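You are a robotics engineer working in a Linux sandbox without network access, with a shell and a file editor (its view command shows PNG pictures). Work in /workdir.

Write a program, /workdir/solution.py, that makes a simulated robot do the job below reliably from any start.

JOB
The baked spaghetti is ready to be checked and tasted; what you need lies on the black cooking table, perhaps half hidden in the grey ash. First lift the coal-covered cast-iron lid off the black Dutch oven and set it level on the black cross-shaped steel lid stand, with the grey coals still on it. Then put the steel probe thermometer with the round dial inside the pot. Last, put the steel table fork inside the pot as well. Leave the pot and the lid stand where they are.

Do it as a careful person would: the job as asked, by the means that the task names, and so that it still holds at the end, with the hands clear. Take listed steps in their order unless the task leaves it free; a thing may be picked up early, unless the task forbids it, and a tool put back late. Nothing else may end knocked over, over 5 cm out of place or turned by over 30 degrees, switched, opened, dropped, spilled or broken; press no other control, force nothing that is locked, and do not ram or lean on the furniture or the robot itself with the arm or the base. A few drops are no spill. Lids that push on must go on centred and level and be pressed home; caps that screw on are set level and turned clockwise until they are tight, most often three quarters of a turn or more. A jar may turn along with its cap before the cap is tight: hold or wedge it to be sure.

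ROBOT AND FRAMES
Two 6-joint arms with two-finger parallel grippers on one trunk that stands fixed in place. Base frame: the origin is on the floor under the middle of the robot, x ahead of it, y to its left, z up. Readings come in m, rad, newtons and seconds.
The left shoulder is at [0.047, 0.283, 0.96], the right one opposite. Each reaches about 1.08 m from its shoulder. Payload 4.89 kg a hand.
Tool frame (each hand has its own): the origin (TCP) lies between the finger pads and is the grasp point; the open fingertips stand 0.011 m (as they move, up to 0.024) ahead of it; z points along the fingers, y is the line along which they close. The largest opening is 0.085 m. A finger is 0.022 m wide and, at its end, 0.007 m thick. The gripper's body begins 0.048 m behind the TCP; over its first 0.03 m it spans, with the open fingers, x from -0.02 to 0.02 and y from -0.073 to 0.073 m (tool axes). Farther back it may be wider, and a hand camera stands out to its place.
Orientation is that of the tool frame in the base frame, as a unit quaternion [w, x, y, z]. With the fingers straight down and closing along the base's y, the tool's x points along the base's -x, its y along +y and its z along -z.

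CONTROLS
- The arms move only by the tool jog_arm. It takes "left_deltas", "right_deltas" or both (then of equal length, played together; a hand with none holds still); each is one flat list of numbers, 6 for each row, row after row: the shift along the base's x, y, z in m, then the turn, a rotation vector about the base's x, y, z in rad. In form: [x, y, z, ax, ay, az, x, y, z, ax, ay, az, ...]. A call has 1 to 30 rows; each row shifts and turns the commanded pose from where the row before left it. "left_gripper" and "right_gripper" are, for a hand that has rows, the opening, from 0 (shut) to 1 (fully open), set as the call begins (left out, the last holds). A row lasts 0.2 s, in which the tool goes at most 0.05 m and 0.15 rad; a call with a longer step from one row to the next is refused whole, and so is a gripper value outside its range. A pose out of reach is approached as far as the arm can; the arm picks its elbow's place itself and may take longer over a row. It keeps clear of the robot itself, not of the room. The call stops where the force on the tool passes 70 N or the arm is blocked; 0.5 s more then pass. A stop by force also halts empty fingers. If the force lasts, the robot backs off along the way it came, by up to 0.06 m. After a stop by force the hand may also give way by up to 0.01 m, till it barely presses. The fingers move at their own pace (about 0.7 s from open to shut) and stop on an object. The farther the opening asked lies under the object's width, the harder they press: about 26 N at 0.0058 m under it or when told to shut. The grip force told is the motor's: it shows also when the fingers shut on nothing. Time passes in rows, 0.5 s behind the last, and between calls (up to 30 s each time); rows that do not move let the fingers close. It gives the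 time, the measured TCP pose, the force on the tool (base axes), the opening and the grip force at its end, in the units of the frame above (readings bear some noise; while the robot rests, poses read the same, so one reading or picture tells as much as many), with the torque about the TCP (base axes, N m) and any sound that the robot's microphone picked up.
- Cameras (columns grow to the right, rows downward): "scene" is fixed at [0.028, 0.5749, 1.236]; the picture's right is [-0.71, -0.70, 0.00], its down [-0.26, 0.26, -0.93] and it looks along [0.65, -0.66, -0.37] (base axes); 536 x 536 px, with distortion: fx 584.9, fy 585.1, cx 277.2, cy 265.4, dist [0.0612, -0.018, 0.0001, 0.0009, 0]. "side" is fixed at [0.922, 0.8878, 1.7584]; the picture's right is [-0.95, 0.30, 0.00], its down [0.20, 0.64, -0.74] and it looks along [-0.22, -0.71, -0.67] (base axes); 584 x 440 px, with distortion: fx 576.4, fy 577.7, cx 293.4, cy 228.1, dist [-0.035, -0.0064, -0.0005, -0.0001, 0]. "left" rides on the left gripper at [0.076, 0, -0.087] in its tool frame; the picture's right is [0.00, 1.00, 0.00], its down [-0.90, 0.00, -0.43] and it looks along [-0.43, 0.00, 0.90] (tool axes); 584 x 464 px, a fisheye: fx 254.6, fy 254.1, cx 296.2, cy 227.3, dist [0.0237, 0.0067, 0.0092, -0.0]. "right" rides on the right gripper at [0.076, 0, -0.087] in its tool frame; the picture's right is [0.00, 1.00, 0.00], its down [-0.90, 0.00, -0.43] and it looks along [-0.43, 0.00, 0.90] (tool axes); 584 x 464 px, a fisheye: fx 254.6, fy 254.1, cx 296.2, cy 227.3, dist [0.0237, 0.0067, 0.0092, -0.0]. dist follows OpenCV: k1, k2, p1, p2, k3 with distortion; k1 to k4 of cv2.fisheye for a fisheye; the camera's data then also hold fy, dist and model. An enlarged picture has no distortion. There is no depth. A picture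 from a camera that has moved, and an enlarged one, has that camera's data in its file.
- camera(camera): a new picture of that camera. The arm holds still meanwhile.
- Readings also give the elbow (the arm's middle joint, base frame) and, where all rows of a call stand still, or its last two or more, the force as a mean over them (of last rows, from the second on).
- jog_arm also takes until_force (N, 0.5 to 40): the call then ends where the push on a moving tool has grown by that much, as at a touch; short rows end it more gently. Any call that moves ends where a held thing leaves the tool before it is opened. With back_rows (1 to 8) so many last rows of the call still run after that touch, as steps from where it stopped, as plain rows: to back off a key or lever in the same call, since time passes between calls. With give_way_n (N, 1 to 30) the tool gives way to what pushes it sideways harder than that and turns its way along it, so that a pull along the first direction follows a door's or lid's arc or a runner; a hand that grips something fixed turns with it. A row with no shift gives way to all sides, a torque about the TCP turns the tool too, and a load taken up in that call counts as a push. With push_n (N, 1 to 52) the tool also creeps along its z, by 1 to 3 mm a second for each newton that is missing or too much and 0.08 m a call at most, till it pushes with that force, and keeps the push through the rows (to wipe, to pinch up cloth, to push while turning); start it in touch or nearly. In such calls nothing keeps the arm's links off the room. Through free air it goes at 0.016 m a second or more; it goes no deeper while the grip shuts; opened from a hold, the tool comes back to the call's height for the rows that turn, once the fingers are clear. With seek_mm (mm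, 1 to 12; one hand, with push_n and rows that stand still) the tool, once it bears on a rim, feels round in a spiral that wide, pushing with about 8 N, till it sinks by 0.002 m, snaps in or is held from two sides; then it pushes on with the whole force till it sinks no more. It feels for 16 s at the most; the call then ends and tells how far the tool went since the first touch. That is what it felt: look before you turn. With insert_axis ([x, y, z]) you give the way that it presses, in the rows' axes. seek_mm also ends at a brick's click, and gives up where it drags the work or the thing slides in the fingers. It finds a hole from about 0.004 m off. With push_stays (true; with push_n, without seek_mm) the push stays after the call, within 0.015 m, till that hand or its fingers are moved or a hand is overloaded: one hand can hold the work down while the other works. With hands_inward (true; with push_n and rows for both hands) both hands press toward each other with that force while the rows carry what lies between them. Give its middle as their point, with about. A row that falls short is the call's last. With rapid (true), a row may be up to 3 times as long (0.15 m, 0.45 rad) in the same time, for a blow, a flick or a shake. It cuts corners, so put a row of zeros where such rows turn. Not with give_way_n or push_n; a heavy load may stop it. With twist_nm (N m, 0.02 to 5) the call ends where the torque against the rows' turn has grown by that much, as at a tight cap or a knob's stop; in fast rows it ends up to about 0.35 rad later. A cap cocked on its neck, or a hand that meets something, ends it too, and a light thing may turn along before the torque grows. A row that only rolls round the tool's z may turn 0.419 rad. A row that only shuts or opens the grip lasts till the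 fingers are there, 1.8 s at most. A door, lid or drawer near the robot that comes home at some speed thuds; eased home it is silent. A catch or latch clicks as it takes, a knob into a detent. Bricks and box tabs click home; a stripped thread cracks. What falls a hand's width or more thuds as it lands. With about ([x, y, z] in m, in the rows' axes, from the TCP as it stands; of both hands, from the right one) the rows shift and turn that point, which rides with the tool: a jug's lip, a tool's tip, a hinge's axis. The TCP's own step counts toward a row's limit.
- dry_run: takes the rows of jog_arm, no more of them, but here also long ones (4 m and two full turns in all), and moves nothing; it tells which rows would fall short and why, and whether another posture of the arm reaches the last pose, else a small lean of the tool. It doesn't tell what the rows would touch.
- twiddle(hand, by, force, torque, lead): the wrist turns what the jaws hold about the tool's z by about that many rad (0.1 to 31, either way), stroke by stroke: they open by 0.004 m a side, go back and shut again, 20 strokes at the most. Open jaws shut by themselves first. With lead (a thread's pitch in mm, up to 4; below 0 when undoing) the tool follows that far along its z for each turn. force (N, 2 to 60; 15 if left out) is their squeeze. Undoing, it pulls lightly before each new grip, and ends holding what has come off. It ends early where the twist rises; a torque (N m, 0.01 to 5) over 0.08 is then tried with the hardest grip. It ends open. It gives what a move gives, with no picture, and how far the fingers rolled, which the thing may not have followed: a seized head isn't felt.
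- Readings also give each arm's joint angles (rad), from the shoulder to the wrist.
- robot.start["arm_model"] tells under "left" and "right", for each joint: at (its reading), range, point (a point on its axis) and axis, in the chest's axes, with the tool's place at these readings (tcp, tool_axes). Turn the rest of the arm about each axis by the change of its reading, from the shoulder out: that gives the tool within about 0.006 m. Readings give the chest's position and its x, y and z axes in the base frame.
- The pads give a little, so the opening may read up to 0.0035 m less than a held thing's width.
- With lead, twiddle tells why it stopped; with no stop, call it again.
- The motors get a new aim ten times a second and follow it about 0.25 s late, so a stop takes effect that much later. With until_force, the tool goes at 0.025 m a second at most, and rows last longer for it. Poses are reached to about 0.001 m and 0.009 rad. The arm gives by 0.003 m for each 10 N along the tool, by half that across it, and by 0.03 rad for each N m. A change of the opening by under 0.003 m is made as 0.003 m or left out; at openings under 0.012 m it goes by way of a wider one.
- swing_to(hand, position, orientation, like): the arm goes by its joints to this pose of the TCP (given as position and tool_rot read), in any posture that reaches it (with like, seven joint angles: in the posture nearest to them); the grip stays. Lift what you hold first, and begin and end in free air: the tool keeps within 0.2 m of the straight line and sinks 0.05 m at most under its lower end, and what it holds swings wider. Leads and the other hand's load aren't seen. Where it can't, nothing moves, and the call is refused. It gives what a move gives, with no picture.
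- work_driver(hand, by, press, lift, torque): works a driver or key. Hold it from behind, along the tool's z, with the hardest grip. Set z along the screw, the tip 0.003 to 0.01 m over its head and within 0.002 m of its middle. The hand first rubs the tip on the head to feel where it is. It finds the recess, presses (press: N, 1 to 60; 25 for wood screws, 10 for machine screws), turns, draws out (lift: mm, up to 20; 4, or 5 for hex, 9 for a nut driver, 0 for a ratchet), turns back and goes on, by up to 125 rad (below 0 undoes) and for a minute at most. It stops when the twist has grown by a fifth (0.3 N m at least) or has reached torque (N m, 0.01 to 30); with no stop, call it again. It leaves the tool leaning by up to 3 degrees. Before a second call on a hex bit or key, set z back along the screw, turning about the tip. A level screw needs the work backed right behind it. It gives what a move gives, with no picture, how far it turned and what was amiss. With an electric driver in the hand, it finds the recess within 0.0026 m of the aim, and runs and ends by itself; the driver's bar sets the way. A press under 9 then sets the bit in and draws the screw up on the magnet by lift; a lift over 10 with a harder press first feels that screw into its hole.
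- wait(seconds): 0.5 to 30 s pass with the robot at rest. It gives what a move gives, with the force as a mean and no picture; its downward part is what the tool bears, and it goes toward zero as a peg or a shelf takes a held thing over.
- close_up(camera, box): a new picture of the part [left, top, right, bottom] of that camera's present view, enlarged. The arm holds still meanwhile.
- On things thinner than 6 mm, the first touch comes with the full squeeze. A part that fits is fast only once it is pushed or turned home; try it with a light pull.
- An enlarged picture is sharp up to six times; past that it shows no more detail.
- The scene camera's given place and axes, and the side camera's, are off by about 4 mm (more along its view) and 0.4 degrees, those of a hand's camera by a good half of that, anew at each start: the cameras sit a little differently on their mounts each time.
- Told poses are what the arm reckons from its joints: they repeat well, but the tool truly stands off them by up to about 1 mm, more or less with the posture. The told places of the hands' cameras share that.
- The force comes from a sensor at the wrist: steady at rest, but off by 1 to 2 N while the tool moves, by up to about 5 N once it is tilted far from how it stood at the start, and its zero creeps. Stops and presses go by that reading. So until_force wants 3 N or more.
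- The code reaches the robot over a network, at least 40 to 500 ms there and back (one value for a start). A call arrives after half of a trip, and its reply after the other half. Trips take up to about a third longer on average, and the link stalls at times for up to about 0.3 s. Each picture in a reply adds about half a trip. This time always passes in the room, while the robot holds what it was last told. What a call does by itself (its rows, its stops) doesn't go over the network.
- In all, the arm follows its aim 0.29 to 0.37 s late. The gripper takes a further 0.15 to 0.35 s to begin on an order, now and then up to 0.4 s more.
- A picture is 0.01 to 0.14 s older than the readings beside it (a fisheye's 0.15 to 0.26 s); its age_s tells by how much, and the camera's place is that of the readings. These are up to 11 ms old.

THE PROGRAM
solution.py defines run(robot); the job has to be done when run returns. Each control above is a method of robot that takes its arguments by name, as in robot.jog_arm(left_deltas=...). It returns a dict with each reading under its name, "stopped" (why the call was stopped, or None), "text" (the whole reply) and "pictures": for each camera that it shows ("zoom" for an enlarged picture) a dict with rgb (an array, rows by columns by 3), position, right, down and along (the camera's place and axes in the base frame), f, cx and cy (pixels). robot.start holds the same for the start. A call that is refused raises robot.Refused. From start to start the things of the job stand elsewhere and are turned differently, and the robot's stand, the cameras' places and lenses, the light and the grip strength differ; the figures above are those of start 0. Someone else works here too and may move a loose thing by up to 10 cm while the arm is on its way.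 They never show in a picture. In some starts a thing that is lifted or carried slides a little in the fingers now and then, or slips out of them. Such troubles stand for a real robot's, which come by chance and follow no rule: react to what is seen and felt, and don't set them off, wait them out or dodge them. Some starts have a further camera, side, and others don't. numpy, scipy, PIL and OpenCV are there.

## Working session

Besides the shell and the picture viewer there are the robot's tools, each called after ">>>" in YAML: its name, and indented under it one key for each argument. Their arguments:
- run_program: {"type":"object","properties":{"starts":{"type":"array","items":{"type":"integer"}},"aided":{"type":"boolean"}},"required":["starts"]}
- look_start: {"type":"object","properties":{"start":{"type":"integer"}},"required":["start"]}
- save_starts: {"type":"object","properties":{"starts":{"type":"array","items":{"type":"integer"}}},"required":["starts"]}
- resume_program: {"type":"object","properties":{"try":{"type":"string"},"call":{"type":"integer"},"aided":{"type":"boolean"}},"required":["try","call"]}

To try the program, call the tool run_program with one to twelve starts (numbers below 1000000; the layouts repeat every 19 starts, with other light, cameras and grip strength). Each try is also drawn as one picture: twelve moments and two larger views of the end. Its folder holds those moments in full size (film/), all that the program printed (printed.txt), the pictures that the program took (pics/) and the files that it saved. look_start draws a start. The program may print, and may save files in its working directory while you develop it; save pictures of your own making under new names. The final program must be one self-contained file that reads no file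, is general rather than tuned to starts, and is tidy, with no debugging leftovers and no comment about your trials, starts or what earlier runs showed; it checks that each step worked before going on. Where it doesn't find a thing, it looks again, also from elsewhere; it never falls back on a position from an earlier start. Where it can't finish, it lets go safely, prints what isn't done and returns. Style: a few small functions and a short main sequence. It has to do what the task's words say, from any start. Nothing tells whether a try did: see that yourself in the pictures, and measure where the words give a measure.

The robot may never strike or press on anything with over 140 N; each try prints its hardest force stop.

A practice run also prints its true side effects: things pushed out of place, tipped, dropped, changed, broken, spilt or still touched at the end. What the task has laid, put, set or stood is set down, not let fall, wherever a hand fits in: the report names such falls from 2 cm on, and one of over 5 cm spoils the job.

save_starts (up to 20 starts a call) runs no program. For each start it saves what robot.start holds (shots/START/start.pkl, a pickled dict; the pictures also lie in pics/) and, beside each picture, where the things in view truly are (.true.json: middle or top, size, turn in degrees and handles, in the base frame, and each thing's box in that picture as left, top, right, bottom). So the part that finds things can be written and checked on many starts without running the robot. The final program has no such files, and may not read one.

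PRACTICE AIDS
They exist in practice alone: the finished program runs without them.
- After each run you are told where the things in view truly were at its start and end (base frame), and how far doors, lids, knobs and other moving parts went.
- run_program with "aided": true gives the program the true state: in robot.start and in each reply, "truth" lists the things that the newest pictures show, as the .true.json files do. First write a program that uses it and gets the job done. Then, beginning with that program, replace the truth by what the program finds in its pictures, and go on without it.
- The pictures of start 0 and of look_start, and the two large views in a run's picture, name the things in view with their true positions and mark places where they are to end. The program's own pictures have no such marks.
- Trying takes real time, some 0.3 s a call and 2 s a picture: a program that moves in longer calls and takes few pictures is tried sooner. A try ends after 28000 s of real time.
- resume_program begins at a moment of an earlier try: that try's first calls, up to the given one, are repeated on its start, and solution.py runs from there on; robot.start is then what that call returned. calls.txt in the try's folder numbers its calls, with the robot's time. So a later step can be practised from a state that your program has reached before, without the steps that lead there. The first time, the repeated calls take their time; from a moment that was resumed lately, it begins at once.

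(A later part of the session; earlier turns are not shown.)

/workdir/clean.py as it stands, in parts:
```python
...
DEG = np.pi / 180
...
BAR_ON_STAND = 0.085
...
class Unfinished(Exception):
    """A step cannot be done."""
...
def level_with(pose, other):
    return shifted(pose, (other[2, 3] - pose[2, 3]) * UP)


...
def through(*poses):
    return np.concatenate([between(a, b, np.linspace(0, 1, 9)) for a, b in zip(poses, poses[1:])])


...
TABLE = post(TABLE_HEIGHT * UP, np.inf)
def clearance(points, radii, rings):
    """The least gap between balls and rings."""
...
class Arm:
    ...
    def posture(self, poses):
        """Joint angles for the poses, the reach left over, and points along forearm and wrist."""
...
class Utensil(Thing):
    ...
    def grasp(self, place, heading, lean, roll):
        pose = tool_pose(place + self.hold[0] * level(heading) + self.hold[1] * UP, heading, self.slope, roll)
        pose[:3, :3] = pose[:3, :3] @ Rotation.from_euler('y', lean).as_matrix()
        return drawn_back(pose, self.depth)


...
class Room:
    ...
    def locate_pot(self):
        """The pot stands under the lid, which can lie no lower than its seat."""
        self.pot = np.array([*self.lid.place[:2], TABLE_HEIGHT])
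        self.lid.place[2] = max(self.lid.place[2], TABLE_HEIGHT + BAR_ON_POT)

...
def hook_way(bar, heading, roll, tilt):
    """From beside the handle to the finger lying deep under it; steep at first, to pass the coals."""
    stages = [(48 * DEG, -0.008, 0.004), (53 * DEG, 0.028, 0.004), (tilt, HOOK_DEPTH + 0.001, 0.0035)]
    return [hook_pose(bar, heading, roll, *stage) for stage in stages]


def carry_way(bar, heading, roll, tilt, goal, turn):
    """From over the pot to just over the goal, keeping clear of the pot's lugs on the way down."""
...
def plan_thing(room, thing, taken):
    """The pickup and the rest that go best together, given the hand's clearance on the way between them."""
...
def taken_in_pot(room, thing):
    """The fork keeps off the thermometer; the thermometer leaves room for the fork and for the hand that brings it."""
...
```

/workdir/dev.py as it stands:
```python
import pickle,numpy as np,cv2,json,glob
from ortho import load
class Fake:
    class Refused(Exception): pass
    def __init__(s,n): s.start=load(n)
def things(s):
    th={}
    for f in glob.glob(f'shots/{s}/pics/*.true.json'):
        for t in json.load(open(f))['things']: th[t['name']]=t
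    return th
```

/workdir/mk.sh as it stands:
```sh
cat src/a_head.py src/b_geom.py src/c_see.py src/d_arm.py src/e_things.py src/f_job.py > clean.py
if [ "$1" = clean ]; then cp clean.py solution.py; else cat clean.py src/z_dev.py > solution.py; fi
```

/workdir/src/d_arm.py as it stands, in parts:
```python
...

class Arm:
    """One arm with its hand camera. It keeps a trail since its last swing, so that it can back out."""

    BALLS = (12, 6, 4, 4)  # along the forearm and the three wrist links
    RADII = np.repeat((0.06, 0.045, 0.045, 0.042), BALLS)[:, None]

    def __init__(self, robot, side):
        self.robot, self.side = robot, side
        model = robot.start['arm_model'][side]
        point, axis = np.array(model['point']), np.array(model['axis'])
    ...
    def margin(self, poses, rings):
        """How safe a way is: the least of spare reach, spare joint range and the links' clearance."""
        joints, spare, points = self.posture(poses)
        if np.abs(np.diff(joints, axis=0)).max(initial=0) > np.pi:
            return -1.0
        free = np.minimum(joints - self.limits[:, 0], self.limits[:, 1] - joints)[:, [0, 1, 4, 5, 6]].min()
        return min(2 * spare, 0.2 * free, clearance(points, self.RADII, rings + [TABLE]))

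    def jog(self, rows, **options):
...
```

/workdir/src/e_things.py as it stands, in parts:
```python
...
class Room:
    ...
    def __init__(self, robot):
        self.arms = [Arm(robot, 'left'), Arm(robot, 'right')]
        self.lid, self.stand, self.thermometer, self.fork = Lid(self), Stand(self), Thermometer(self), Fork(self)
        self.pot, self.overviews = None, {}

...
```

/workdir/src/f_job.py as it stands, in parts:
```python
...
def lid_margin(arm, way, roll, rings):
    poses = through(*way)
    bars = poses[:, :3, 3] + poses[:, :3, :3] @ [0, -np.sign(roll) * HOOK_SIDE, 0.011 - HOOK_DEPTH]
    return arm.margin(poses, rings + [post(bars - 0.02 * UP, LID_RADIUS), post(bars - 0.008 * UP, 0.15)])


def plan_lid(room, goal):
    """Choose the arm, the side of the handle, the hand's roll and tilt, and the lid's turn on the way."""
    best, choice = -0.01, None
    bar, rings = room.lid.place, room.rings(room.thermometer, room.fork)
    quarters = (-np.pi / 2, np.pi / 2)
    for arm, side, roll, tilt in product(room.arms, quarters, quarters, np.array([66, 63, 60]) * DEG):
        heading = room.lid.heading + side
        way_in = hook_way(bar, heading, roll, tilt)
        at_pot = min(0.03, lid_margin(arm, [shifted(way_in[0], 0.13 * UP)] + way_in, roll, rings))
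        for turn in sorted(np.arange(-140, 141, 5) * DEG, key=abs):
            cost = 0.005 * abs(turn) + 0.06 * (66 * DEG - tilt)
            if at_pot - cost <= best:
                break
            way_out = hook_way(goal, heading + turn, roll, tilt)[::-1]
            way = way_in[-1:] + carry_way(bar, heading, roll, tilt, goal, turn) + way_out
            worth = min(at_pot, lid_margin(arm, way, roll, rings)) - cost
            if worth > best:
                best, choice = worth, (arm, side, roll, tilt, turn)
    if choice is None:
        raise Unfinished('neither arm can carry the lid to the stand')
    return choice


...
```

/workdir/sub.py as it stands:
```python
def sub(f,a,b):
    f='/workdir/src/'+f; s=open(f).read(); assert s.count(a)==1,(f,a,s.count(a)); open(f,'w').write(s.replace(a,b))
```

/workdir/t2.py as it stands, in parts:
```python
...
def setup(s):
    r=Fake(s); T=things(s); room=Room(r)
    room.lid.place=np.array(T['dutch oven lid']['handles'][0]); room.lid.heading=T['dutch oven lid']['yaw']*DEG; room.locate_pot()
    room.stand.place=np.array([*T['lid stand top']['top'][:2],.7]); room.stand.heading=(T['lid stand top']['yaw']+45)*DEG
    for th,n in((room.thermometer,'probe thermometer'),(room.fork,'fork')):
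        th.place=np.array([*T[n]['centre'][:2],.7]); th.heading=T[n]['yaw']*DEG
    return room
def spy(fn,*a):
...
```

>>> run_program:
  starts: [0]
  aided: true

```text
start 0: the program ran to its end; ended at 36 s after 102 calls; force stops 0; side effects: none; picture: runs/043_start0/film.png
truly, at the start (base frame, m): dutch oven lid middle [0.78, -0.179, 0.863], turned 91.0 degrees; lid stand top top [0.77, 0.16, 0.737], turned -135.0 degrees; probe thermometer middle [0.57, -0.071, 0.714], turned -90.0 degrees; dutch oven middle [0.782, -0.18, 0.777], turned 91.0 degrees; fork middle [0.61, 0.205, 0.71], turned 0.0 degrees; ashed coal middle [0.65, -0.204, 0.857], turned -106.0 degrees; ashed coal middle [0.657, -0.152, 0.857], turned 153.0 degrees; ashed coal middle [0.696, -0.214, 0.861], turned -76.0 degrees; ashed coal middle [0.688, -0.094, 0.86], turned -92.0 degrees; ashed coal middle [0.689, -0.269, 0.857], turned 163.0 degrees; wire bail middle [0.687, -0.18, 0.835], turned to -0.0 degrees (shut 0.0, open 90.0); ashed coal middle [0.726, -0.136, 0.861], turned -54.0 degrees; ashed coal middle [0.746, -0.225, 0.858], turned 38.0 degrees; ashed coal middle [0.738, -0.3, 0.86], turned -164.0 degrees; ashed coal middle [0.739, -0.058, 0.862], turned -12.0 degrees; ashed coal middle [0.782, -0.108, 0.861], turned -165.0 degrees
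truly, at the end (base frame, m): dutch oven lid middle [0.78, -0.179, 0.863], turned 91.0 degrees; lid stand top top [0.77, 0.16, 0.737], turned -135.0 degrees; probe thermometer middle [0.57, -0.071, 0.714], turned -90.0 degrees; dutch oven middle [0.782, -0.18, 0.777], turned 91.0 degrees; fork middle [0.61, 0.205, 0.71], turned 0.0 degrees; ashed coal middle [0.65, -0.204, 0.857], turned -106.0 degrees; ashed coal middle [0.657, -0.152, 0.857], turned 153.0 degrees; ashed coal middle [0.696, -0.214, 0.861], turned -76.0 degrees; ashed coal middle [0.688, -0.094, 0.86], turned -92.0 degrees; ashed coal middle [0.689, -0.269, 0.857], turned 163.0 degrees; wire bail middle [0.687, -0.18, 0.835], turned to -0.0 degrees (shut 0.0, open 90.0); ashed coal middle [0.726, -0.136, 0.861], turned -54.0 degrees; ashed coal middle [0.746, -0.225, 0.858], turned 38.0 degrees; ashed coal middle [0.738, -0.3, 0.86], turned -164.0 degrees; ashed coal middle [0.739, -0.058, 0.862], turned -12.0 degrees; ashed coal middle [0.782, -0.108, 0.861], turned -165.0 degrees
truly, parts that move: wire bail turns from 0 (shut) to 90 (open) degrees: -0 at the start, -0 to -0 on the way, -0 at the end
[0.209 0.042 0.    1.447 1.489 1.571 0.209] [0.20979 0.04276 0.      1.44635 1.48877 1.5701  0.20961]
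every row is in reach
right hand would fall short: row 23, 24, 25, 26, 27, 28, 29, 30 (row 23: the arm would meet the robot's body; short by 0.007 m and 0.035 rad; no clear posture reaches the last pose from here; it does with the tool turned by [0.262, 0.017, -0.052] rad about the base axes)
0.6 2.95 - 2.69 2.61 2.61 2.73 2.95 - - - - 2.69 2.61 2.65 2.73 2.95 - -
0.6 0.12 - - - - - - - - - - - - - - - - -
1.57 2.95 - 2.61 2.61 2.65 2.76 2.95 - - - - 2.61 2.61 2.65 2.76 2.95 - -
1.57 0.12 - - - - - - - - - - - - - - - - -
2.5 2.95 - 2.58 2.58 2.61 2.73 2.91 - - - - 2.58 2.58 2.61 2.73 2.91 - -
2.5 0.12 - - - - - - - - - - - - - - - - -
```

```bash
cd /workdir && cat t2.py; cat > solution.py <<'EOF'
import numpy as np, re, pickle
from scipy.spatial.transform import Rotation as Ro
def run(robot):
  for side in ('right', 'left'):
    m = robot.start['arm_model'][side]
    P, A, at = np.array(m['point']), np.array(m['axis']), np.array(m['at'])
    def fk(q):
        R, t = np.eye(3), np.zeros(3)
        for p, a, d in zip(P, A, q - at):
            r = Ro.from_rotvec(a * d).as_matrix()
            t = t + R @ (p - r @ p); R = R @ r
        return R @ m['tcp'] + t, R
    q0 = np.array(robot.start[side + '_joint angles'])
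    for q5 in (-0.3, 1.0, 1.65, 2.3, 3.2):
        out = []
        Q7 = np.array([-1, -.6, -.2, 0.1, .25, .4, .55, .7, .9, 1.2, 1.5, 1.8, 2.1, 2.4])
        for q7 in Q7:
            qa = q0.copy(); qa[4] = q5; qa[6] = q7
            qs = [q0 + (qa - q0) * s for s in (0, .25, .5, .75, 1)]
            for q6 in np.concatenate([[1.9], np.linspace(2.22, 2.94, 25)]):
                q = qa.copy(); q[5] = q6; qs.append(q)
            F = [fk(q) for q in qs]
            rows = [[*(b[0] - a[0]), *Ro.from_matrix(b[1] @ a[1].T).as_rotvec()] for a, b in zip(F, F[1:])]
            t = robot.dry_run(**{side + '_deltas': np.ravel(rows).tolist()})['text']
            k = re.search(r'row[s]? (\d+)', t)
            out.append(qs[int(k.group(1))][5] if k else None)
        print(side, q5, ' '.join('%.2f' % o if o else '  - ' for o in out))
  print(Q7)
EOF
```

```text
import os; os.environ['OMP_NUM_THREADS']=os.environ['OPENBLAS_NUM_THREADS']='1'
from dev import *
import clean
from clean import *
import time,sys
np.set_printoptions(precision=3, suppress=True, linewidth=220)
def setup(s):
    r=Fake(s); T=things(s); room=Room(r)
    room.lid.place=np.array(T['dutch oven lid']['handles'][0]); room.lid.heading=T['dutch oven lid']['yaw']*DEG; room.locate_pot()
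    room.stand.place=np.array([*T['lid stand top']['top'][:2],.7]); room.stand.heading=(T['lid stand top']['yaw']+45)*DEG
    for th,n in((room.thermometer,'probe thermometer'),(room.fork,'fork')):
        th.place=np.array([*T[n]['centre'][:2],.7]); th.heading=T[n]['yaw']*DEG
    return room
def spy(fn,*a):
    out={}
    def prof(frame,ev,arg):
        if ev=='return' and frame.f_code is fn.__code__: out['best']=frame.f_locals.get('best',frame.f_locals.get('least'))
    sys.setprofile(prof)
    try: r=fn(*a)
    except Unfinished: r=None
    finally: sys.setprofile(None)
    return r,out['best']
def one(s):
    room=setup(s); t=time.time(); goal=room.stand.place+[-.012,0,BAR_ON_STAND]
    c,b=spy(plan_lid,room,goal); o='%d lid %.3f %s %s '%(s,b,c[0].side[0],np.degrees(c[1:]).round())
    room.lid.place=goal; laid=[]
    for th in(room.thermometer,room.fork):
        (p,r),b=spy(plan_thing,room,th,taken_in_pot(room,th))
        so=(p.way[1]-p.way[0])[:,3]; down=th.grasp(r.place,r.heading,*p.grip)
        m0=hand_margin(p.arm,p.way,room.rings(room.lid)); mg=hand_margin(p.arm,[p.way[2],level_with(down,p.way[2]),down],room.rings(room.lid,*laid))
        sp=clearance(th.footing(r.place,r.heading),th.body[:,1],room.rings(*laid))
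        o+='| %s %.3f m%.3f %.3f %s %s %s %s %d sp%.3f '%(th.name[:2],b,m0,mg,so[:2],p.arm.side[0],np.degrees(p.grip).round(),(r.place-room.pot)[:2].round(2),round(r.heading/DEG),sp)
        th.place,th.heading=r.place,r.heading; laid=[th]
    return o+'%.0fs'%(time.time()-t)
if __name__=='__main__':
    import multiprocessing as mp
    with mp.Pool(4) as P:
        for o in P.map(one,range(19)): print(o)
```

>>> run_program:
  starts: [0]
  aided: true

```text
start 0: the program ran to its end; ended at 49 s after 140 calls; force stops 0; side effects: none; picture: runs/044_start0/film.png
truly, at the start (base frame, m): dutch oven lid middle [0.78, -0.179, 0.863], turned 91.0 degrees; lid stand top top [0.77, 0.16, 0.737], turned -135.0 degrees; probe thermometer middle [0.57, -0.071, 0.714], turned -90.0 degrees; dutch oven middle [0.782, -0.18, 0.777], turned 91.0 degrees; fork middle [0.61, 0.205, 0.71], turned 0.0 degrees; ashed coal middle [0.65, -0.204, 0.857], turned -106.0 degrees; ashed coal middle [0.657, -0.152, 0.857], turned 153.0 degrees; ashed coal middle [0.696, -0.214, 0.861], turned -76.0 degrees; ashed coal middle [0.688, -0.094, 0.86], turned -92.0 degrees; ashed coal middle [0.689, -0.269, 0.857], turned 163.0 degrees; wire bail middle [0.687, -0.18, 0.835], turned to -0.0 degrees (shut 0.0, open 90.0); ashed coal middle [0.726, -0.136, 0.861], turned -54.0 degrees; ashed coal middle [0.746, -0.225, 0.858], turned 38.0 degrees; ashed coal middle [0.738, -0.3, 0.86], turned -164.0 degrees; ashed coal middle [0.739, -0.058, 0.862], turned -12.0 degrees; ashed coal middle [0.782, -0.108, 0.861], turned -165.0 degrees
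truly, at the end (base frame, m): dutch oven lid middle [0.78, -0.179, 0.863], turned 91.0 degrees; lid stand top top [0.77, 0.16, 0.737], turned -135.0 degrees; probe thermometer middle [0.57, -0.071, 0.714], turned -90.0 degrees; dutch oven middle [0.782, -0.18, 0.777], turned 91.0 degrees; fork middle [0.61, 0.205, 0.71], turned 0.0 degrees; ashed coal middle [0.65, -0.204, 0.857], turned -106.0 degrees; ashed coal middle [0.657, -0.152, 0.857], turned 153.0 degrees; ashed coal middle [0.696, -0.214, 0.861], turned -76.0 degrees; ashed coal middle [0.688, -0.094, 0.86], turned -92.0 degrees; ashed coal middle [0.689, -0.269, 0.857], turned 163.0 degrees; wire bail middle [0.687, -0.18, 0.835], turned to -0.0 degrees (shut 0.0, open 90.0); ashed coal middle [0.726, -0.136, 0.861], turned -54.0 degrees; ashed coal middle [0.746, -0.225, 0.858], turned 38.0 degrees; ashed coal middle [0.738, -0.3, 0.86], turned -164.0 degrees; ashed coal middle [0.739, -0.058, 0.862], turned -12.0 degrees; ashed coal middle [0.782, -0.108, 0.861], turned -165.0 degrees
truly, parts that move: wire bail turns from 0 (shut) to 90 (open) degrees: -0 at the start, -0 to -0 on the way, -0 at the end
right -0.3 2.22 2.22 1.90 1.90 1.90 1.90 1.90 1.90 1.90 1.90 1.90 2.22 2.22 2.22
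right 1.0   -    -    -    -    -    -  2.70 2.67 2.67 2.67 2.73 2.85   -    - 
right 1.65   -    -    -    -    -  2.79 2.64 2.61 2.61 2.61 2.67 2.79 2.94   - 
right 2.3 2.94   -    -    -    -    -  2.61 2.58 2.58 2.58 2.64 2.76 2.91   - 
right 3.2 2.94   -    -    -    -    -  2.85 2.64 2.61 2.61 2.64 2.76 2.91   - 
left -0.3 2.22 2.22 1.90 1.90 1.90 1.90 1.90 1.90 1.90 1.90 1.90 2.22 2.22 2.22
left 1.0   -    -    -    -    -    -  2.70 2.67 2.67 2.67 2.73 2.82   -    - 
left 1.65   -    -    -    -    -    -  2.64 2.61 2.61 2.61 2.67 2.79 2.94   - 
left 2.3 2.94   -    -    -    -    -  2.61 2.58 2.58 2.58 2.64 2.76 2.91   - 
left 3.2   -    -    -    -    -    -  2.85 2.64 2.61 2.61 2.64 2.76 2.94   - 
[-1.   -0.6  -0.2   0.1   0.25  0.4   0.55  0.7   0.9   1.2   1.5   1.8
  2.1   2.4 ]
```

```bash
cd /workdir && cat > solution.py <<'EOF'
import numpy as np, re, pickle
from scipy.spatial.transform import Rotation as Ro
def run(robot):
  for side in ('right',):
    m = robot.start['arm_model'][side]
    P, A, at = np.array(m['point']), np.array(m['axis']), np.array(m['at'])
    def fk(q):
        R, t = np.eye(3), np.zeros(3)
        for p, a, d in zip(P, A, q - at):
            r = Ro.from_rotvec(a * d).as_matrix()
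            t = t + R @ (p - r @ p); R = R @ r
        return R @ m['tcp'] + t, R
    q0 = np.array(robot.start[side + '_joint angles'])
    for end in (-1.1, 4.7):
      for q6 in (0.5, 1.0, 1.57, 1.9, 2.2, 2.5, 2.8):
        out = []
        Q7 = np.array([-2.4, -1.6, -.8, 0, .8, 1.6, 2.4, 3.0])
        for q7 in Q7:
            qa = q0.copy(); qa[1] = 0.7; qa[3] = 1.2; qa[6] = q7
            qs = [q0 + (qa - q0) * s for s in (0, .33, .66, 1)]
            qa = qa.copy(); qa[5] = q6; qs.append(qa)
            for q5 in np.linspace(1.5, end, 27)[1:]:
                q = qa.copy(); q[4] = q5; qs.append(q)
            F = [fk(q) for q in qs]
            rows = [[*(b[0] - a[0]), *Ro.from_matrix(b[1] @ a[1].T).as_rotvec()] for a, b in zip(F, F[1:])]
            t = robot.dry_run(**{side + '_deltas': np.ravel(rows).tolist()})['text']
            k = re.search(r'row[s]? (\d+)', t)
            out.append(qs[int(k.group(1))][4] if k else None)
        print(end, q6, ' '.join('%5.2f' % o if o is not None else '   - ' for o in out))
  print(Q7)
EOF
cat > t23.py <<'EOF'
from t2 import *
def rng(arm, way):
    q=arm.posture(through(*way))[0]
    k=q[:,5].argmax()
    return 'q5 %.2f..%.2f q6 %.2f..%.2f (q7 %.2f)'%(q[:,4].min(),q[:,4].max(),q[:,5].min(),q[:,5].max(),q[k,6]%np.pi)
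def one(s):
    room=setup(s); goal=room.stand.place+[-.012,0,BAR_ON_STAND]
    (arm,side,roll,tilt,turn),b=spy(plan_lid,room,goal); h=room.lid.heading+side; bar=room.lid.place
    way=hook_way(bar,h,roll,tilt)+carry_way(bar,h,roll,tilt,goal,turn)+hook_way(goal,h+turn,roll,tilt)[::-1]
    o='%2d %.3f %s %s '%(s,b,arm.side[0],np.degrees([side,roll,tilt,turn]).round())+rng(arm,way)
    room.lid.place=goal
    for th in(room.thermometer,room.fork):
        p,r=plan_thing(room,th,taken_in_pot(room,th)); down=th.grasp(r.place,r.heading,*p.grip)
        o+=' | '+rng(p.arm,p.way+[level_with(down,p.way[2]),down]); th.place,th.heading=r.place,r.heading
    return o
if __name__=='__main__':
    import multiprocessing as mp
    with mp.Pool(4) as P:
        for o in P.map(one,range(19)): print(o)
EOF
python3 t23.py
```

```text
 0 0.008 r [-90.  90.  60. 115.] q5 1.52..3.56 q6 0.52..1.71 (q7 1.65) | q5 2.08..2.53 q6 1.39..1.53 (q7 1.38) | q5 1.65..2.77 q6 1.57..1.57 (q7 0.45)
 1 0.027 l [ 90. -90.  66.   0.] q5 1.78..3.12 q6 0.42..0.89 (q7 0.76) | q5 2.07..2.52 q6 1.41..1.52 (q7 1.30) | q5 1.80..2.86 q6 1.57..1.57 (q7 0.44)
 2 0.011 r [-90.  90.  60. -60.] q5 1.62..3.05 q6 0.52..1.58 (q7 1.58) | q5 1.65..2.33 q6 1.38..1.53 (q7 1.78) | q5 1.76..2.96 q6 1.52..1.58 (q7 0.06)
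 3 0.014 r [-90.  90.  60. 110.] q5 1.73..3.71 q6 0.52..1.47 (q7 1.48) | q5 2.13..2.63 q6 1.39..1.50 (q7 1.20) | q5 1.75..2.35 q6 1.57..1.57 (q7 0.75)
 4 0.018 r [-90. -90.  60.  25.] q5 2.94..3.43 q6 1.47..1.57 (q7 1.57) | q5 1.41..2.37 q6 1.38..1.43 (q7 2.37) | q5 1.82..2.76 q6 1.66..1.89 (q7 0.84)
 5 0.027 l [-90. -90.  66.   0.] q5 1.83..2.78 q6 0.42..0.88 (q7 0.72) | q5 1.98..2.41 q6 1.40..1.50 (q7 1.21) | q5 1.49..2.69 q6 1.57..1.57 (q7 0.06)
 6 0.013 r [-90.  90.  60. -65.] q5 1.40..3.13 q6 0.52..1.63 (q7 1.60) | q5 1.61..2.37 q6 1.38..1.44 (q7 2.31) | q5 1.82..2.89 q6 1.63..1.89 (q7 0.84)
 7 0.017 r [90. 90. 60. 30.] q5 3.05..3.69 q6 1.49..1.61 (q7 1.59) | q5 1.99..2.45 q6 1.39..1.49 (q7 1.13) | q5 1.61..2.64 q6 1.56..1.73 (q7 0.87)
 8 0.022 r [90. 90. 63. 15.] q5 1.42..1.88 q6 0.47..0.76 (q7 2.81) | q5 1.86..2.33 q6 1.38..1.48 (q7 1.07) | q5 1.76..2.13 q6 1.57..1.57 (q7 0.54)
 9 0.015 r [90. 90. 60. 30.] q5 2.97..3.34 q6 1.40..1.43 (q7 1.44) | q5 1.69..2.33 q6 1.38..1.49 (q7 1.12) | q5 1.79..2.43 q6 1.55..1.71 (q7 0.71)
10 0.004 l [ 90. -90.  63.   0.] q5 2.54..3.56 q6 1.58..1.98 (q7 1.80) | q5 1.70..2.19 q6 1.40..1.65 (q7 1.97) | q5 1.73..2.87 q6 1.51..1.65 (q7 0.40)
11 0.023 r [-90. -90.  66.  50.] q5 1.47..2.07 q6 2.38..2.72 (q7 0.02) | q5 2.06..2.53 q6 1.39..1.50 (q7 1.18) | q5 1.76..2.63 q6 1.57..1.74 (q7 0.91)
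12 0.016 r [-90. -90.  60.  30.] q5 2.94..3.62 q6 1.47..1.57 (q7 1.57) | q5 1.67..2.37 q6 1.38..1.44 (q7 2.32) | q5 1.82..2.93 q6 1.63..1.89 (q7 0.84)
13 0.022 r [-90.  90.  66. -60.] q5 0.49..1.75 q6 0.44..1.63 (q7 1.55) | q5 2.10..2.56 q6 1.40..1.50 (q7 1.18) | q5 1.59..2.86 q6 1.57..1.57 (q7 0.42)
14 0.014 r [-90.  90.  60. 115.] q5 1.56..3.61 q6 0.52..1.63 (q7 1.61) | q5 2.08..2.53 q6 1.39..1.52 (q7 1.29) | q5 1.83..3.14 q6 1.54..1.70 (q7 0.65)
15 0.026 r [-90. -90.  66.  15.] q5 1.06..1.89 q6 0.45..0.94 (q7 2.28) | q5 2.12..2.63 q6 1.39..1.47 (q7 1.03) | q5 1.75..2.43 q6 1.57..1.57 (q7 0.75)
16 0.023 r [ 90. -90.  66.  50.] q5 1.61..2.14 q6 2.39..2.72 (q7 0.01) | q5 2.01..2.48 q6 1.39..1.48 (q7 1.08) | q5 1.53..2.25 q6 1.57..1.57 (q7 0.66)
17 0.027 l [ 90. -90.  66.   0.] q5 1.63..2.74 q6 0.42..0.85 (q7 0.67) | q5 2.09..2.56 q6 1.40..1.49 (q7 1.12) | q5 1.52..2.86 q6 1.57..1.57 (q7 0.45)
18 0.019 r [-90.  90.  60.  25.] q5 1.59..1.86 q6 0.52..0.78 (q7 2.71) | q5 2.04..2.49 q6 1.40..1.50 (q7 1.17) | q5 1.67..3.15 q6 1.51..1.72 (q7 0.76)
```

>>> run_program:
  starts: [0]
  aided: true

```text
start 0: the program ran to its end; ended at 39 s after 112 calls; force stops 0; side effects: none; picture: runs/045_start0/film.png
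truly, at the start (base frame, m): dutch oven lid middle [0.78, -0.179, 0.863], turned 91.0 degrees; lid stand top top [0.77, 0.16, 0.737], turned -135.0 degrees; probe thermometer middle [0.57, -0.071, 0.714], turned -90.0 degrees; dutch oven middle [0.782, -0.18, 0.777], turned 91.0 degrees; fork middle [0.61, 0.205, 0.71], turned 0.0 degrees; ashed coal middle [0.65, -0.204, 0.857], turned -106.0 degrees; ashed coal middle [0.657, -0.152, 0.857], turned 153.0 degrees; ashed coal middle [0.696, -0.214, 0.861], turned -76.0 degrees; ashed coal middle [0.688, -0.094, 0.86], turned -92.0 degrees; ashed coal middle [0.689, -0.269, 0.857], turned 163.0 degrees; wire bail middle [0.687, -0.18, 0.835], turned to -0.0 degrees (shut 0.0, open 90.0); ashed coal middle [0.726, -0.136, 0.861], turned -54.0 degrees; ashed coal middle [0.746, -0.225, 0.858], turned 38.0 degrees; ashed coal middle [0.738, -0.3, 0.86], turned -164.0 degrees; ashed coal middle [0.739, -0.058, 0.862], turned -12.0 degrees; ashed coal middle [0.782, -0.108, 0.861], turned -165.0 degrees
truly, at the end (base frame, m): dutch oven lid middle [0.78, -0.179, 0.863], turned 91.0 degrees; lid stand top top [0.77, 0.16, 0.737], turned -135.0 degrees; probe thermometer middle [0.57, -0.071, 0.714], turned -90.0 degrees; dutch oven middle [0.782, -0.18, 0.777], turned 91.0 degrees; fork middle [0.61, 0.205, 0.71], turned 0.0 degrees; ashed coal middle [0.65, -0.204, 0.857], turned -106.0 degrees; ashed coal middle [0.657, -0.152, 0.857], turned 153.0 degrees; ashed coal middle [0.696, -0.214, 0.861], turned -76.0 degrees; ashed coal middle [0.688, -0.094, 0.86], turned -92.0 degrees; ashed coal middle [0.689, -0.269, 0.857], turned 163.0 degrees; wire bail middle [0.687, -0.18, 0.835], turned to -0.0 degrees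 (shut 0.0, open 90.0); ashed coal middle [0.726, -0.136, 0.861], turned -54.0 degrees; ashed coal middle [0.746, -0.225, 0.858], turned 38.0 degrees; ashed coal middle [0.738, -0.3, 0.86], turned -164.0 degrees; ashed coal middle [0.739, -0.058, 0.862], turned -12.0 degrees; ashed coal middle [0.782, -0.108, 0.861], turned -165.0 degrees
truly, parts that move: wire bail turns from 0 (shut) to 90 (open) degrees: -0 at the start, -0 to -0 on the way, -0 at the end
-1.1 0.5    -     -     -     -     -     -     -     - 
-1.1 1.0    -     -     -     -     -     -     -     - 
-1.1 1.57    -     -     -     -     -     -     -     - 
-1.1 1.9 -0.10 -0.20 -0.40 -0.30 -0.10 -0.20 -0.40 -0.30
-1.1 2.2  0.00  0.00 -0.10 -0.30  0.00  0.00 -0.10 -0.20
-1.1 2.5  0.30  0.40  0.00 -0.30  0.30  0.30 -0.10 -0.30
-1.1 2.8  1.49  1.49  0.10 -0.40  1.49  1.49  0.10 -0.30
4.7 0.5    -     -     -     -     -     -     -     - 
4.7 1.0    -     -     -     -     -     -     -     - 
4.7 1.57    -     -     -     -     -     -     -     - 
4.7 1.9    -     -     -     -     -     -     -     - 
4.7 2.2    -     -     -     -     -     -     -     - 
4.7 2.5  4.45    -     -   4.58  4.58    -     -   4.58
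4.7 2.8  1.49  1.49  4.45  3.96  1.49  1.49  4.45  4.08
[-2.4 -1.6 -0.8  0.   0.8  1.6  2.4  3. ]
```

```bash
cd /workdir && mkdir -p old/src6 && cp src/*.py old/src6/ && cat > e1.py <<'EOF'
from sub import sub
sub('d_arm.py', '''        """How safe a way is: the least of spare reach, spare joint range and the links' clearance."""''',
 '''        """How safe a way is: the least of spare reach, spare joint angles and the links' clearance."""''')
sub('d_arm.py', '''        return min(2 * spare, 0.2 * free, clearance(points, self.RADII, rings + [TABLE]))
''', '''        return min(2 * spare, 0.2 * min(free, unfolded(*joints.T[4:])), clearance(points, self.RADII, rings + [TABLE]))
''')
sub('d_arm.py', '''class Arm:
''', '''def unfolded(pitch, bend, roll):
    """By how much the wrist's three joints stay out of the two folds in which the hand meets its own forearm."""
    sideways = np.maximum(2.58 - bend, np.abs((roll + 0.3) % np.pi - np.pi / 2) - 0.95)
    backward = np.maximum(1.7 - bend, 1.75 - np.abs(pitch - 2.2))
    return min(sideways.min(), backward.min())


class Arm:
''')
sub('f_job.py', '''    """Choose the arm, the side of the handle, the hand's roll and tilt, and the lid's turn on the way."""
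    best, choice = -0.01, None
''', '''    """Choose the arm, the side of the handle, the hand's roll and tilt, and the lid's turn on the way.

    A way of hooking the lid is liked less each time that it is tried.
    """
    best, choice = -0.1, None
''')
sub('f_job.py', '''            cost = 0.005 * abs(turn) + 0.06 * (66 * DEG - tilt)
            if at_pot - cost <= best:
                break
''', '''            cost = 0.005 * abs(turn) + 0.06 * (66 * DEG - tilt) + 0.006 * room.hooks.count((arm, side, roll))
            if at_pot < -0.005 or at_pot - cost <= best:
                break
''')
sub('f_job.py', '''            worth = min(at_pot, lid_margin(arm, way, roll, rings)) - cost
            if worth > best:
                best, choice = worth, (arm, side, roll, tilt, turn)
    if choice is None:
        raise Unfinished('neither arm can carry the lid to the stand')
''', '''            gap = min(at_pot, lid_margin(arm, way, roll, rings))
            if gap > -0.005 and gap - cost > best:
                best, choice = gap - cost, (arm, side, roll, tilt, turn)
    if choice is None:
        raise Unfinished('neither arm can carry the lid to the stand')
    room.hooks.append(choice[:3])
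''')
sub('e_things.py', "self.pot, self.overviews = None, {}", "self.pot, self.overviews, self.hooks = None, {}, []")
EOF
python3 e1.py && sh mk.sh && time python3 t23.py | cut -c1-90; cat > t24.py <<'EOF'
from t2 import *
def one(s):
    room=setup(s); goal=room.stand.place+[-.012,0,BAR_ON_STAND]; o='%2d'%s
    for k in range(6):
        t=time.process_time(); c,b=spy(plan_lid,room,goal); o+=' | %.3f %s %s'%(b,c[0].side[0],' '.join('%d'%round(a) for a in np.degrees(c[1:])))
    return o+' %.0fs'%(time.process_time()-t)
if __name__=='__main__':
    import multiprocessing as mp
    with mp.Pool(4) as P:
        for o in P.map(one,range(19)): print(o)
EOF
python3 t24.py
```

```text
 0 0.008 r [-90.  90.  60. 115.] q5 1.52..3.56 q6 0.52..1.71 (q7 1.65) | q5 2.08..2.53 q6 
 1 0.027 l [ 90. -90.  66.   0.] q5 1.78..3.12 q6 0.42..0.89 (q7 0.76) | q5 2.07..2.52 q6 
 2 0.011 r [-90.  90.  60. -60.] q5 1.62..3.05 q6 0.52..1.58 (q7 1.58) | q5 1.65..2.33 q6 
 3 0.014 r [-90.  90.  60. 110.] q5 1.73..3.71 q6 0.52..1.47 (q7 1.48) | q5 2.13..2.63 q6 
 4 0.018 r [-90. -90.  60.  25.] q5 2.94..3.43 q6 1.47..1.57 (q7 1.57) | q5 1.41..2.37 q6 
 5 0.027 l [-90. -90.  66.   0.] q5 1.83..2.78 q6 0.42..0.88 (q7 0.72) | q5 1.98..2.41 q6 
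 6 0.013 r [-90.  90.  60. -65.] q5 1.40..3.13 q6 0.52..1.63 (q7 1.60) | q5 1.61..2.37 q6 
 7 0.017 r [90. 90. 60. 30.] q5 3.05..3.69 q6 1.49..1.61 (q7 1.59) | q5 1.99..2.45 q6 1.39
 8 0.022 r [90. 90. 63. 15.] q5 1.42..1.88 q6 0.47..0.76 (q7 2.81) | q5 1.86..2.33 q6 1.38
 9 0.015 r [90. 90. 60. 30.] q5 2.97..3.34 q6 1.40..1.43 (q7 1.44) | q5 1.69..2.33 q6 1.38
10 0.004 l [ 90. -90.  63.   0.] q5 2.54..3.56 q6 1.58..1.98 (q7 1.80) | q5 1.70..2.19 q6 
11 0.022 r [90. 90. 63. 30.] q5 1.43..1.87 q6 0.48..0.77 (q7 2.77) | q5 2.06..2.53 q6 1.39
12 0.016 r [-90. -90.  60.  30.] q5 2.94..3.62 q6 1.47..1.57 (q7 1.57) | q5 1.67..2.37 q6 
13 0.021 r [-90.  90.  63. -60.] q5 0.57..1.75 q6 0.49..1.63 (q7 1.54) | q5 2.10..2.56 q6 
14 0.014 r [-90.  90.  60. 115.] q5 1.56..3.61 q6 0.52..1.63 (q7 1.61) | q5 2.08..2.53 q6 
15 0.026 r [-90. -90.  66.  15.] q5 1.06..1.89 q6 0.45..0.94 (q7 2.28) | q5 2.12..2.63 q6 
16 0.019 r [-90.  90.  60.  25.] q5 1.52..1.82 q6 0.53..0.78 (q7 2.70) | q5 2.01..2.48 q6 
17 0.027 l [ 90. -90.  66.   0.] q5 1.63..2.74 q6 0.42..0.85 (q7 0.67) | q5 2.09..2.56 q6 
18 0.019 r [-90.  90.  60.  25.] q5 1.59..1.86 q6 0.52..0.78 (q7 2.71) | q5 2.04..2.49 q6 
 0 | 0.008 r -90 90 60 115 | 0.002 r -90 90 60 115 | 0.002 l -90 90 60 0 | 0.002 l -90 -90 60 0 | -0.000 r -90 -90 60 -5 | -0.004 r -90 90 60 115 1s
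 1 | 0.027 l 90 -90 66 0 | 0.026 l 90 90 66 20 | 0.021 l 90 -90 66 0 | 0.020 l 90 90 66 20 | 0.015 l 90 -90 66 0 | 0.014 r -90 90 60 25 1s
 2 | 0.011 r -90 90 60 -60 | 0.005 r -90 90 60 -60 | -0.001 r -90 90 60 -60 | -0.007 r -90 90 60 -60 | -0.013 r -90 90 60 -60 | -0.015 r 90 -90 60 105 1s
 3 | 0.014 r -90 90 60 110 | 0.013 r -90 -90 60 15 | 0.008 r -90 90 60 110 | 0.007 r -90 -90 60 15 | 0.002 r -90 90 60 110 | 0.001 r -90 -90 60 15 1s
 4 | 0.018 r -90 -90 60 25 | 0.018 r -90 90 60 25 | 0.012 r -90 -90 60 25 | 0.012 r -90 90 60 25 | 0.006 r -90 -90 60 25 | 0.006 r -90 90 60 25 1s
 5 | 0.027 l -90 -90 66 0 | 0.026 l -90 90 66 15 | 0.021 l -90 -90 66 0 | 0.020 l -90 90 66 15 | 0.015 l -90 -90 66 0 | 0.014 l -90 90 66 15 1s
 6 | 0.013 r -90 90 60 -65 | 0.007 r -90 90 60 -65 | 0.001 r -90 90 60 -65 | -0.005 r -90 90 60 -65 | -0.005 r 90 -90 60 85 | -0.011 r -90 90 60 -65 2s
 7 | 0.017 r 90 90 60 30 | 0.017 r 90 -90 60 30 | 0.011 r 90 90 60 30 | 0.011 r 90 -90 60 30 | 0.005 r 90 90 60 30 | 0.005 r 90 -90 60 30 0s
 8 | 0.022 r 90 90 63 15 | 0.016 r 90 90 63 15 | 0.010 r 90 90 63 15 | 0.008 r 90 -90 66 20 | 0.004 r 90 90 63 15 | 0.002 r 90 -90 66 20 0s
 9 | 0.015 r 90 90 60 30 | 0.015 r 90 -90 60 30 | 0.009 r 90 90 60 30 | 0.009 r 90 -90 60 30 | 0.003 r 90 90 60 30 | 0.003 r 90 -90 60 30 0s
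10 | 0.004 l 90 -90 63 0 | 0.004 l 90 90 63 0 | -0.002 l 90 -90 63 0 | -0.002 l 90 90 63 0 | -0.008 l 90 -90 63 0 | -0.008 l 90 90 63 0 1s
11 | 0.022 r 90 90 63 30 | 0.016 r 90 90 63 30 | 0.015 r 90 -90 66 30 | 0.010 r 90 90 63 30 | 0.009 r 90 -90 66 30 | 0.004 r 90 90 63 30 1s
12 | 0.016 r -90 -90 60 30 | 0.016 r -90 90 60 30 | 0.010 r -90 -90 60 30 | 0.010 r -90 90 60 30 | 0.004 r -90 -90 60 30 | 0.004 r -90 90 60 30 1s
13 | 0.021 r -90 90 63 -60 | 0.016 r -90 -90 66 -60 | 0.015 r -90 90 63 -60 | 0.015 r 90 90 60 25 | 0.015 r 90 -90 60 25 | 0.010 r -90 -90 66 -60 1s
14 | 0.014 r -90 90 60 115 | 0.012 r -90 -90 60 15 | 0.008 r -90 90 60 115 | 0.006 r -90 -90 60 15 | 0.002 l -90 -90 60 0 | 0.002 l -90 90 60 0 1s
15 | 0.026 r -90 -90 66 15 | 0.026 r -90 90 66 15 | 0.025 r 90 -90 66 25 | 0.025 l 90 90 63 0 | 0.025 l 90 -90 63 0 | 0.020 r -90 -90 66 15 0s
16 | 0.019 r -90 90 60 25 | 0.013 r -90 90 60 25 | 0.010 r -90 -90 66 30 | 0.007 r -90 90 60 25 | 0.004 r -90 -90 66 30 | 0.001 r -90 90 60 25 1s
17 | 0.027 l 90 -90 66 0 | 0.025 l 90 90 66 25 | 0.024 r -90 90 66 35 | 0.023 r -90 -90 63 40 | 0.021 l 90 -90 66 0 | 0.019 l 90 90 66 25 0s
18 | 0.019 r -90 90 60 25 | 0.016 l 90 -90 66 0 | 0.014 l 90 90 66 20 | 0.013 r -90 90 60 25 | 0.010 l 90 -90 66 0 | 0.008 l 90 90 66 20 1s
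real	0m23.850s
user	0m46.903s
sys	0m0.109s
```

```bash
cd /workdir && cat > t25.py <<'EOF'
from t2 import *
def one(k):
    g=np.random.default_rng(k); room=setup(k%19); goal=room.stand.place+[-.012,0,BAR_ON_STAND]
    room.lid.place[:2]=room.stand.place[:2]+[g.uniform(-.075,.017),g.uniform(-.53,-.34)]; room.lid.heading=g.uniform(-3.14,3.14); room.locate_pot()
    c,b=spy(plan_lid,room,goal)
    return b if c else -1, '%d %s %s %.0f'%(k,room.stand.place[:2],room.lid.place[:2],room.lid.heading/DEG)
if __name__=='__main__':
    import multiprocessing as mp
    with mp.Pool(4) as P: R=sorted(P.map(one,range(190)))
    print([round(r[0],3) for r in R[::10]]); [print(r) for r in R[:8]]
EOF
python3 t25.py; cat t21.py; cat dev.py; python3 t21.py runs/038_start13[1-6]
```

```text
[-1, np.float64(-0.003), np.float64(0.0), np.float64(0.006), np.float64(0.008), np.float64(0.01), np.float64(0.013), np.float64(0.014), np.float64(0.015), np.float64(0.017), np.float64(0.018), np.float64(0.019), np.float64(0.02), np.float64(0.021), np.float64(0.022), np.float64(0.024), np.float64(0.024), np.float64(0.027), np.float64(0.027)]
(-1, '10 [0.92 0.26] [ 0.933 -0.231] 118')
(-1, '116 [0.87 0.21] [ 0.811 -0.153] 165')
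(-1, '124 [0.92 0.26] [ 0.917 -0.121] 169')
(-1, '181 [0.92 0.26] [ 0.917 -0.158] -18')
(-1, '48 [0.92 0.26] [ 0.881 -0.157] 5')
(-1, '67 [0.92 0.26] [ 0.883 -0.246] 5')
(-1, '86 [0.92 0.26] [ 0.902 -0.237] 42')
(np.float64(-0.005800713019856674), '157 [0.82 0.21] [ 0.769 -0.156] -38')
import pickle,cv2,sys,numpy as np
ims=[]
for d in sys.argv[1:]:
    L=pickle.load(open(f'runs/{d}/log.pkl','rb'))
    tag,c,T=L[-1]; im=cv2.imdecode(c['rgb'],1); im=cv2.resize(im,(420,420))
    t=[t for t in T if t['name']=='probe thermometer'][0]; print(d,tag,{k:t[k] for k in t if k in('centre','yaw','tilt','size')})
    cv2.putText(im,d,(5,20),0,.6,(0,255,255),2); ims.append(im)
cv2.imwrite('v.png',np.vstack([np.hstack(ims[i:i+3]) for i in range(0,len(ims),3)])[:,:,::-1].copy()[:,:,::1])
import pickle,numpy as np,cv2,json,glob
from ortho import load
class Fake:
    class Refused(Exception): pass
    def __init__(s,n): s.start=load(n)
def things(s):
    th={}
    for f in glob.glob(f'shots/{s}/pics/*.true.json'):
        for t in json.load(open(f))['things']: th[t['name']]=t
    return thTraceback (most recent call last):
  File "/workdir/t21.py", line 4, in <module>
    L=pickle.load(open(f'runs/{d}/log.pkl','rb'))
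                  ~~~~^^^^^^^^^^^^^^^^^^^^^^^^^^
FileNotFoundError: [Errno 2] No such file or directory: 'runs/runs/038_start131/log.pkl'
```

>>> run_program:
  starts: [201,206,13]
  aided: true

```text
start 201: the program ran to its end; ended at 294 s after 119 calls; force stops 0; side effects: none; picture: runs/046_start201/film.png
truly, at the start (base frame, m): dutch oven lid middle [0.756, -0.323, 0.863], turned -3.0 degrees; lid stand top top [0.77, 0.16, 0.737], turned -135.0 degrees; probe thermometer middle [0.57, -0.071, 0.714], turned -90.0 degrees; dutch oven middle [0.755, -0.324, 0.777], turned -3.0 degrees; fork middle [0.61, 0.205, 0.71], turned 0.0 degrees; ashed coal middle [0.638, -0.272, 0.86], turned 102.0 degrees; ashed coal middle [0.672, -0.225, 0.857], turned 69.0 degrees; ashed coal middle [0.627, -0.331, 0.857], turned 26.0 degrees; ashed coal middle [0.678, -0.326, 0.86], turned -168.0 degrees; ashed coal middle [0.712, -0.285, 0.858], turned -56.0 degrees; ashed coal middle [0.727, -0.236, 0.861], turned -170.0 degrees; ashed coal middle [0.635, -0.382, 0.862], turned 89.0 degrees; ashed coal middle [0.74, -0.191, 0.857], turned 160.0 degrees; ashed coal middle [0.723, -0.38, 0.86], turned -117.0 degrees; ashed coal middle [0.673, -0.418, 0.856], turned -23.0 degrees; wire bail middle [0.762, -0.229, 0.835], turned to -0.0 degrees (shut 0.0, open 90.0)
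truly, at the end (base frame, m): dutch oven lid middle [0.757, 0.165, 0.761], turned 27.0 degrees; lid stand top top [0.77, 0.16, 0.737], turned -135.0 degrees; probe thermometer middle [0.754, -0.374, 0.805], turned -162.0 degrees; dutch oven middle [0.755, -0.324, 0.777], turned -3.0 degrees; fork middle [0.778, -0.297, 0.804], turned 0.0 degrees
truly, parts that move: wire bail turns from 0 (shut) to 90 (open) degrees: -0 at the start, -0 to -0 on the way, -0 at the end; thermometer needle turns from -83 (shut) to 186 (open) degrees: -0.6 at the start, -0.6 to -0.6 on the way, -0.6 at the end
Done: lid on its stand
Done: thermometer in the pot
Done: fork in the pot

start 206: the program ran to its end; ended at 304 s after 120 calls; force stops 0; side effects: none; picture: runs/046_start206/film.png
truly, at the start (base frame, m): dutch oven lid middle [0.793, -0.401, 0.863], turned 175.0 degrees; lid stand top top [0.82, 0.11, 0.737], turned -135.0 degrees; probe thermometer middle [0.62, -0.121, 0.714], turned -90.0 degrees; dutch oven middle [0.794, -0.399, 0.777], turned 175.0 degrees; fork middle [0.66, 0.155, 0.71], turned 0.0 degrees; ashed coal middle [0.668, -0.374, 0.856], turned -66.0 degrees; ashed coal middle [0.687, -0.322, 0.858], turned 150.0 degrees; ashed coal middle [0.668, -0.429, 0.862], turned 72.0 degrees; ashed coal middle [0.723, -0.391, 0.861], turned -81.0 degrees; ashed coal middle [0.733, -0.291, 0.86], turned -110.0 degrees; ashed coal middle [0.76, -0.355, 0.858], turned -97.0 degrees; ashed coal middle [0.698, -0.483, 0.86], turned -8.0 degrees; ashed coal middle [0.744, -0.45, 0.861], turned 30.0 degrees; ashed coal middle [0.785, -0.308, 0.859], turned -144.0 degrees; ashed coal middle [0.828, -0.345, 0.86], turned 61.0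 degrees; ashed coal middle [0.752, -0.52, 0.857], turned -123.0 degrees
truly, at the end (base frame, m): dutch oven lid middle [0.807, 0.113, 0.761], turned -160.0 degrees; lid stand top top [0.82, 0.11, 0.737], turned -135.0 degrees; probe thermometer middle [0.79, -0.449, 0.803], turned -160.0 degrees; dutch oven middle [0.794, -0.399, 0.777], turned 175.0 degrees; fork middle [0.812, -0.372, 0.805], turned 0.0 degrees
truly, parts that move: thermometer needle turns from -83 (shut) to 186 (open) degrees: -0.6 at the start, -0.6 to -0.6 on the way, -0.6 at the end; wire bail turns from 0 (shut) to 90 (open) degrees: -0 at the start, -0 to -0 on the way, -0 at the end
Done: lid on its stand
Done: thermometer in the pot
Done: fork in the pot

start 13: the program ran to its end; ended at 300 s after 120 calls; force stops 0; side effects: none; picture: runs/046_start13/film.png
truly, at the start (base frame, m): dutch oven lid middle [0.658, -0.312, 0.863], turned -88.0 degrees; lid stand top top [0.72, 0.21, 0.737], turned -135.0 degrees; probe thermometer middle [0.52, -0.021, 0.714], turned -90.0 degrees; dutch oven middle [0.657, -0.311, 0.777], turned -88.0 degrees; fork middle [0.56, 0.255, 0.71], turned 0.0 degrees; ashed coal middle [0.59, -0.197, 0.862], turned 3.0 degrees; ashed coal middle [0.599, -0.284, 0.86], turned 158.0 degrees; ashed coal middle [0.557, -0.238, 0.856], turned -108.0 degrees; ashed coal middle [0.649, -0.235, 0.86], turned 107.0 degrees; ashed coal middle [0.64, -0.185, 0.857], turned -60.0 degrees; ashed coal middle [0.532, -0.29, 0.858], turned 62.0 degrees; ashed coal middle [0.567, -0.33, 0.859], turned -47.0 degrees; ashed coal middle [0.692, -0.266, 0.858], turned -142.0 degrees; ashed coal middle [0.699, -0.19, 0.86], turned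 17.0 degrees; ashed coal middle [0.618, -0.35, 0.858], turned -1.0 degrees; ashed coal middle [0.557, -0.385, 0.86], turned -13.0 degrees
truly, at the end (base frame, m): dutch oven lid middle [0.704, 0.214, 0.761], turned -148.0 degrees; lid stand top top [0.72, 0.21, 0.737], turned -135.0 degrees; probe thermometer middle [0.657, -0.363, 0.8], turned -158.0 degrees; dutch oven middle [0.657, -0.311, 0.777], turned -88.0 degrees; fork middle [0.674, -0.282, 0.806], turned 0.0 degrees
truly, parts that move: thermometer needle turns from -83 (shut) to 186 (open) degrees: -0.6 at the start, -0.6 to -0.6 on the way, -0.6 at the end; wire bail turns from 0 (shut) to 90 (open) degrees: -0 at the start, -0 to -0 on the way, -0 at the end
Done: lid on its stand
Done: thermometer in the pot
Done: fork in the pot
```

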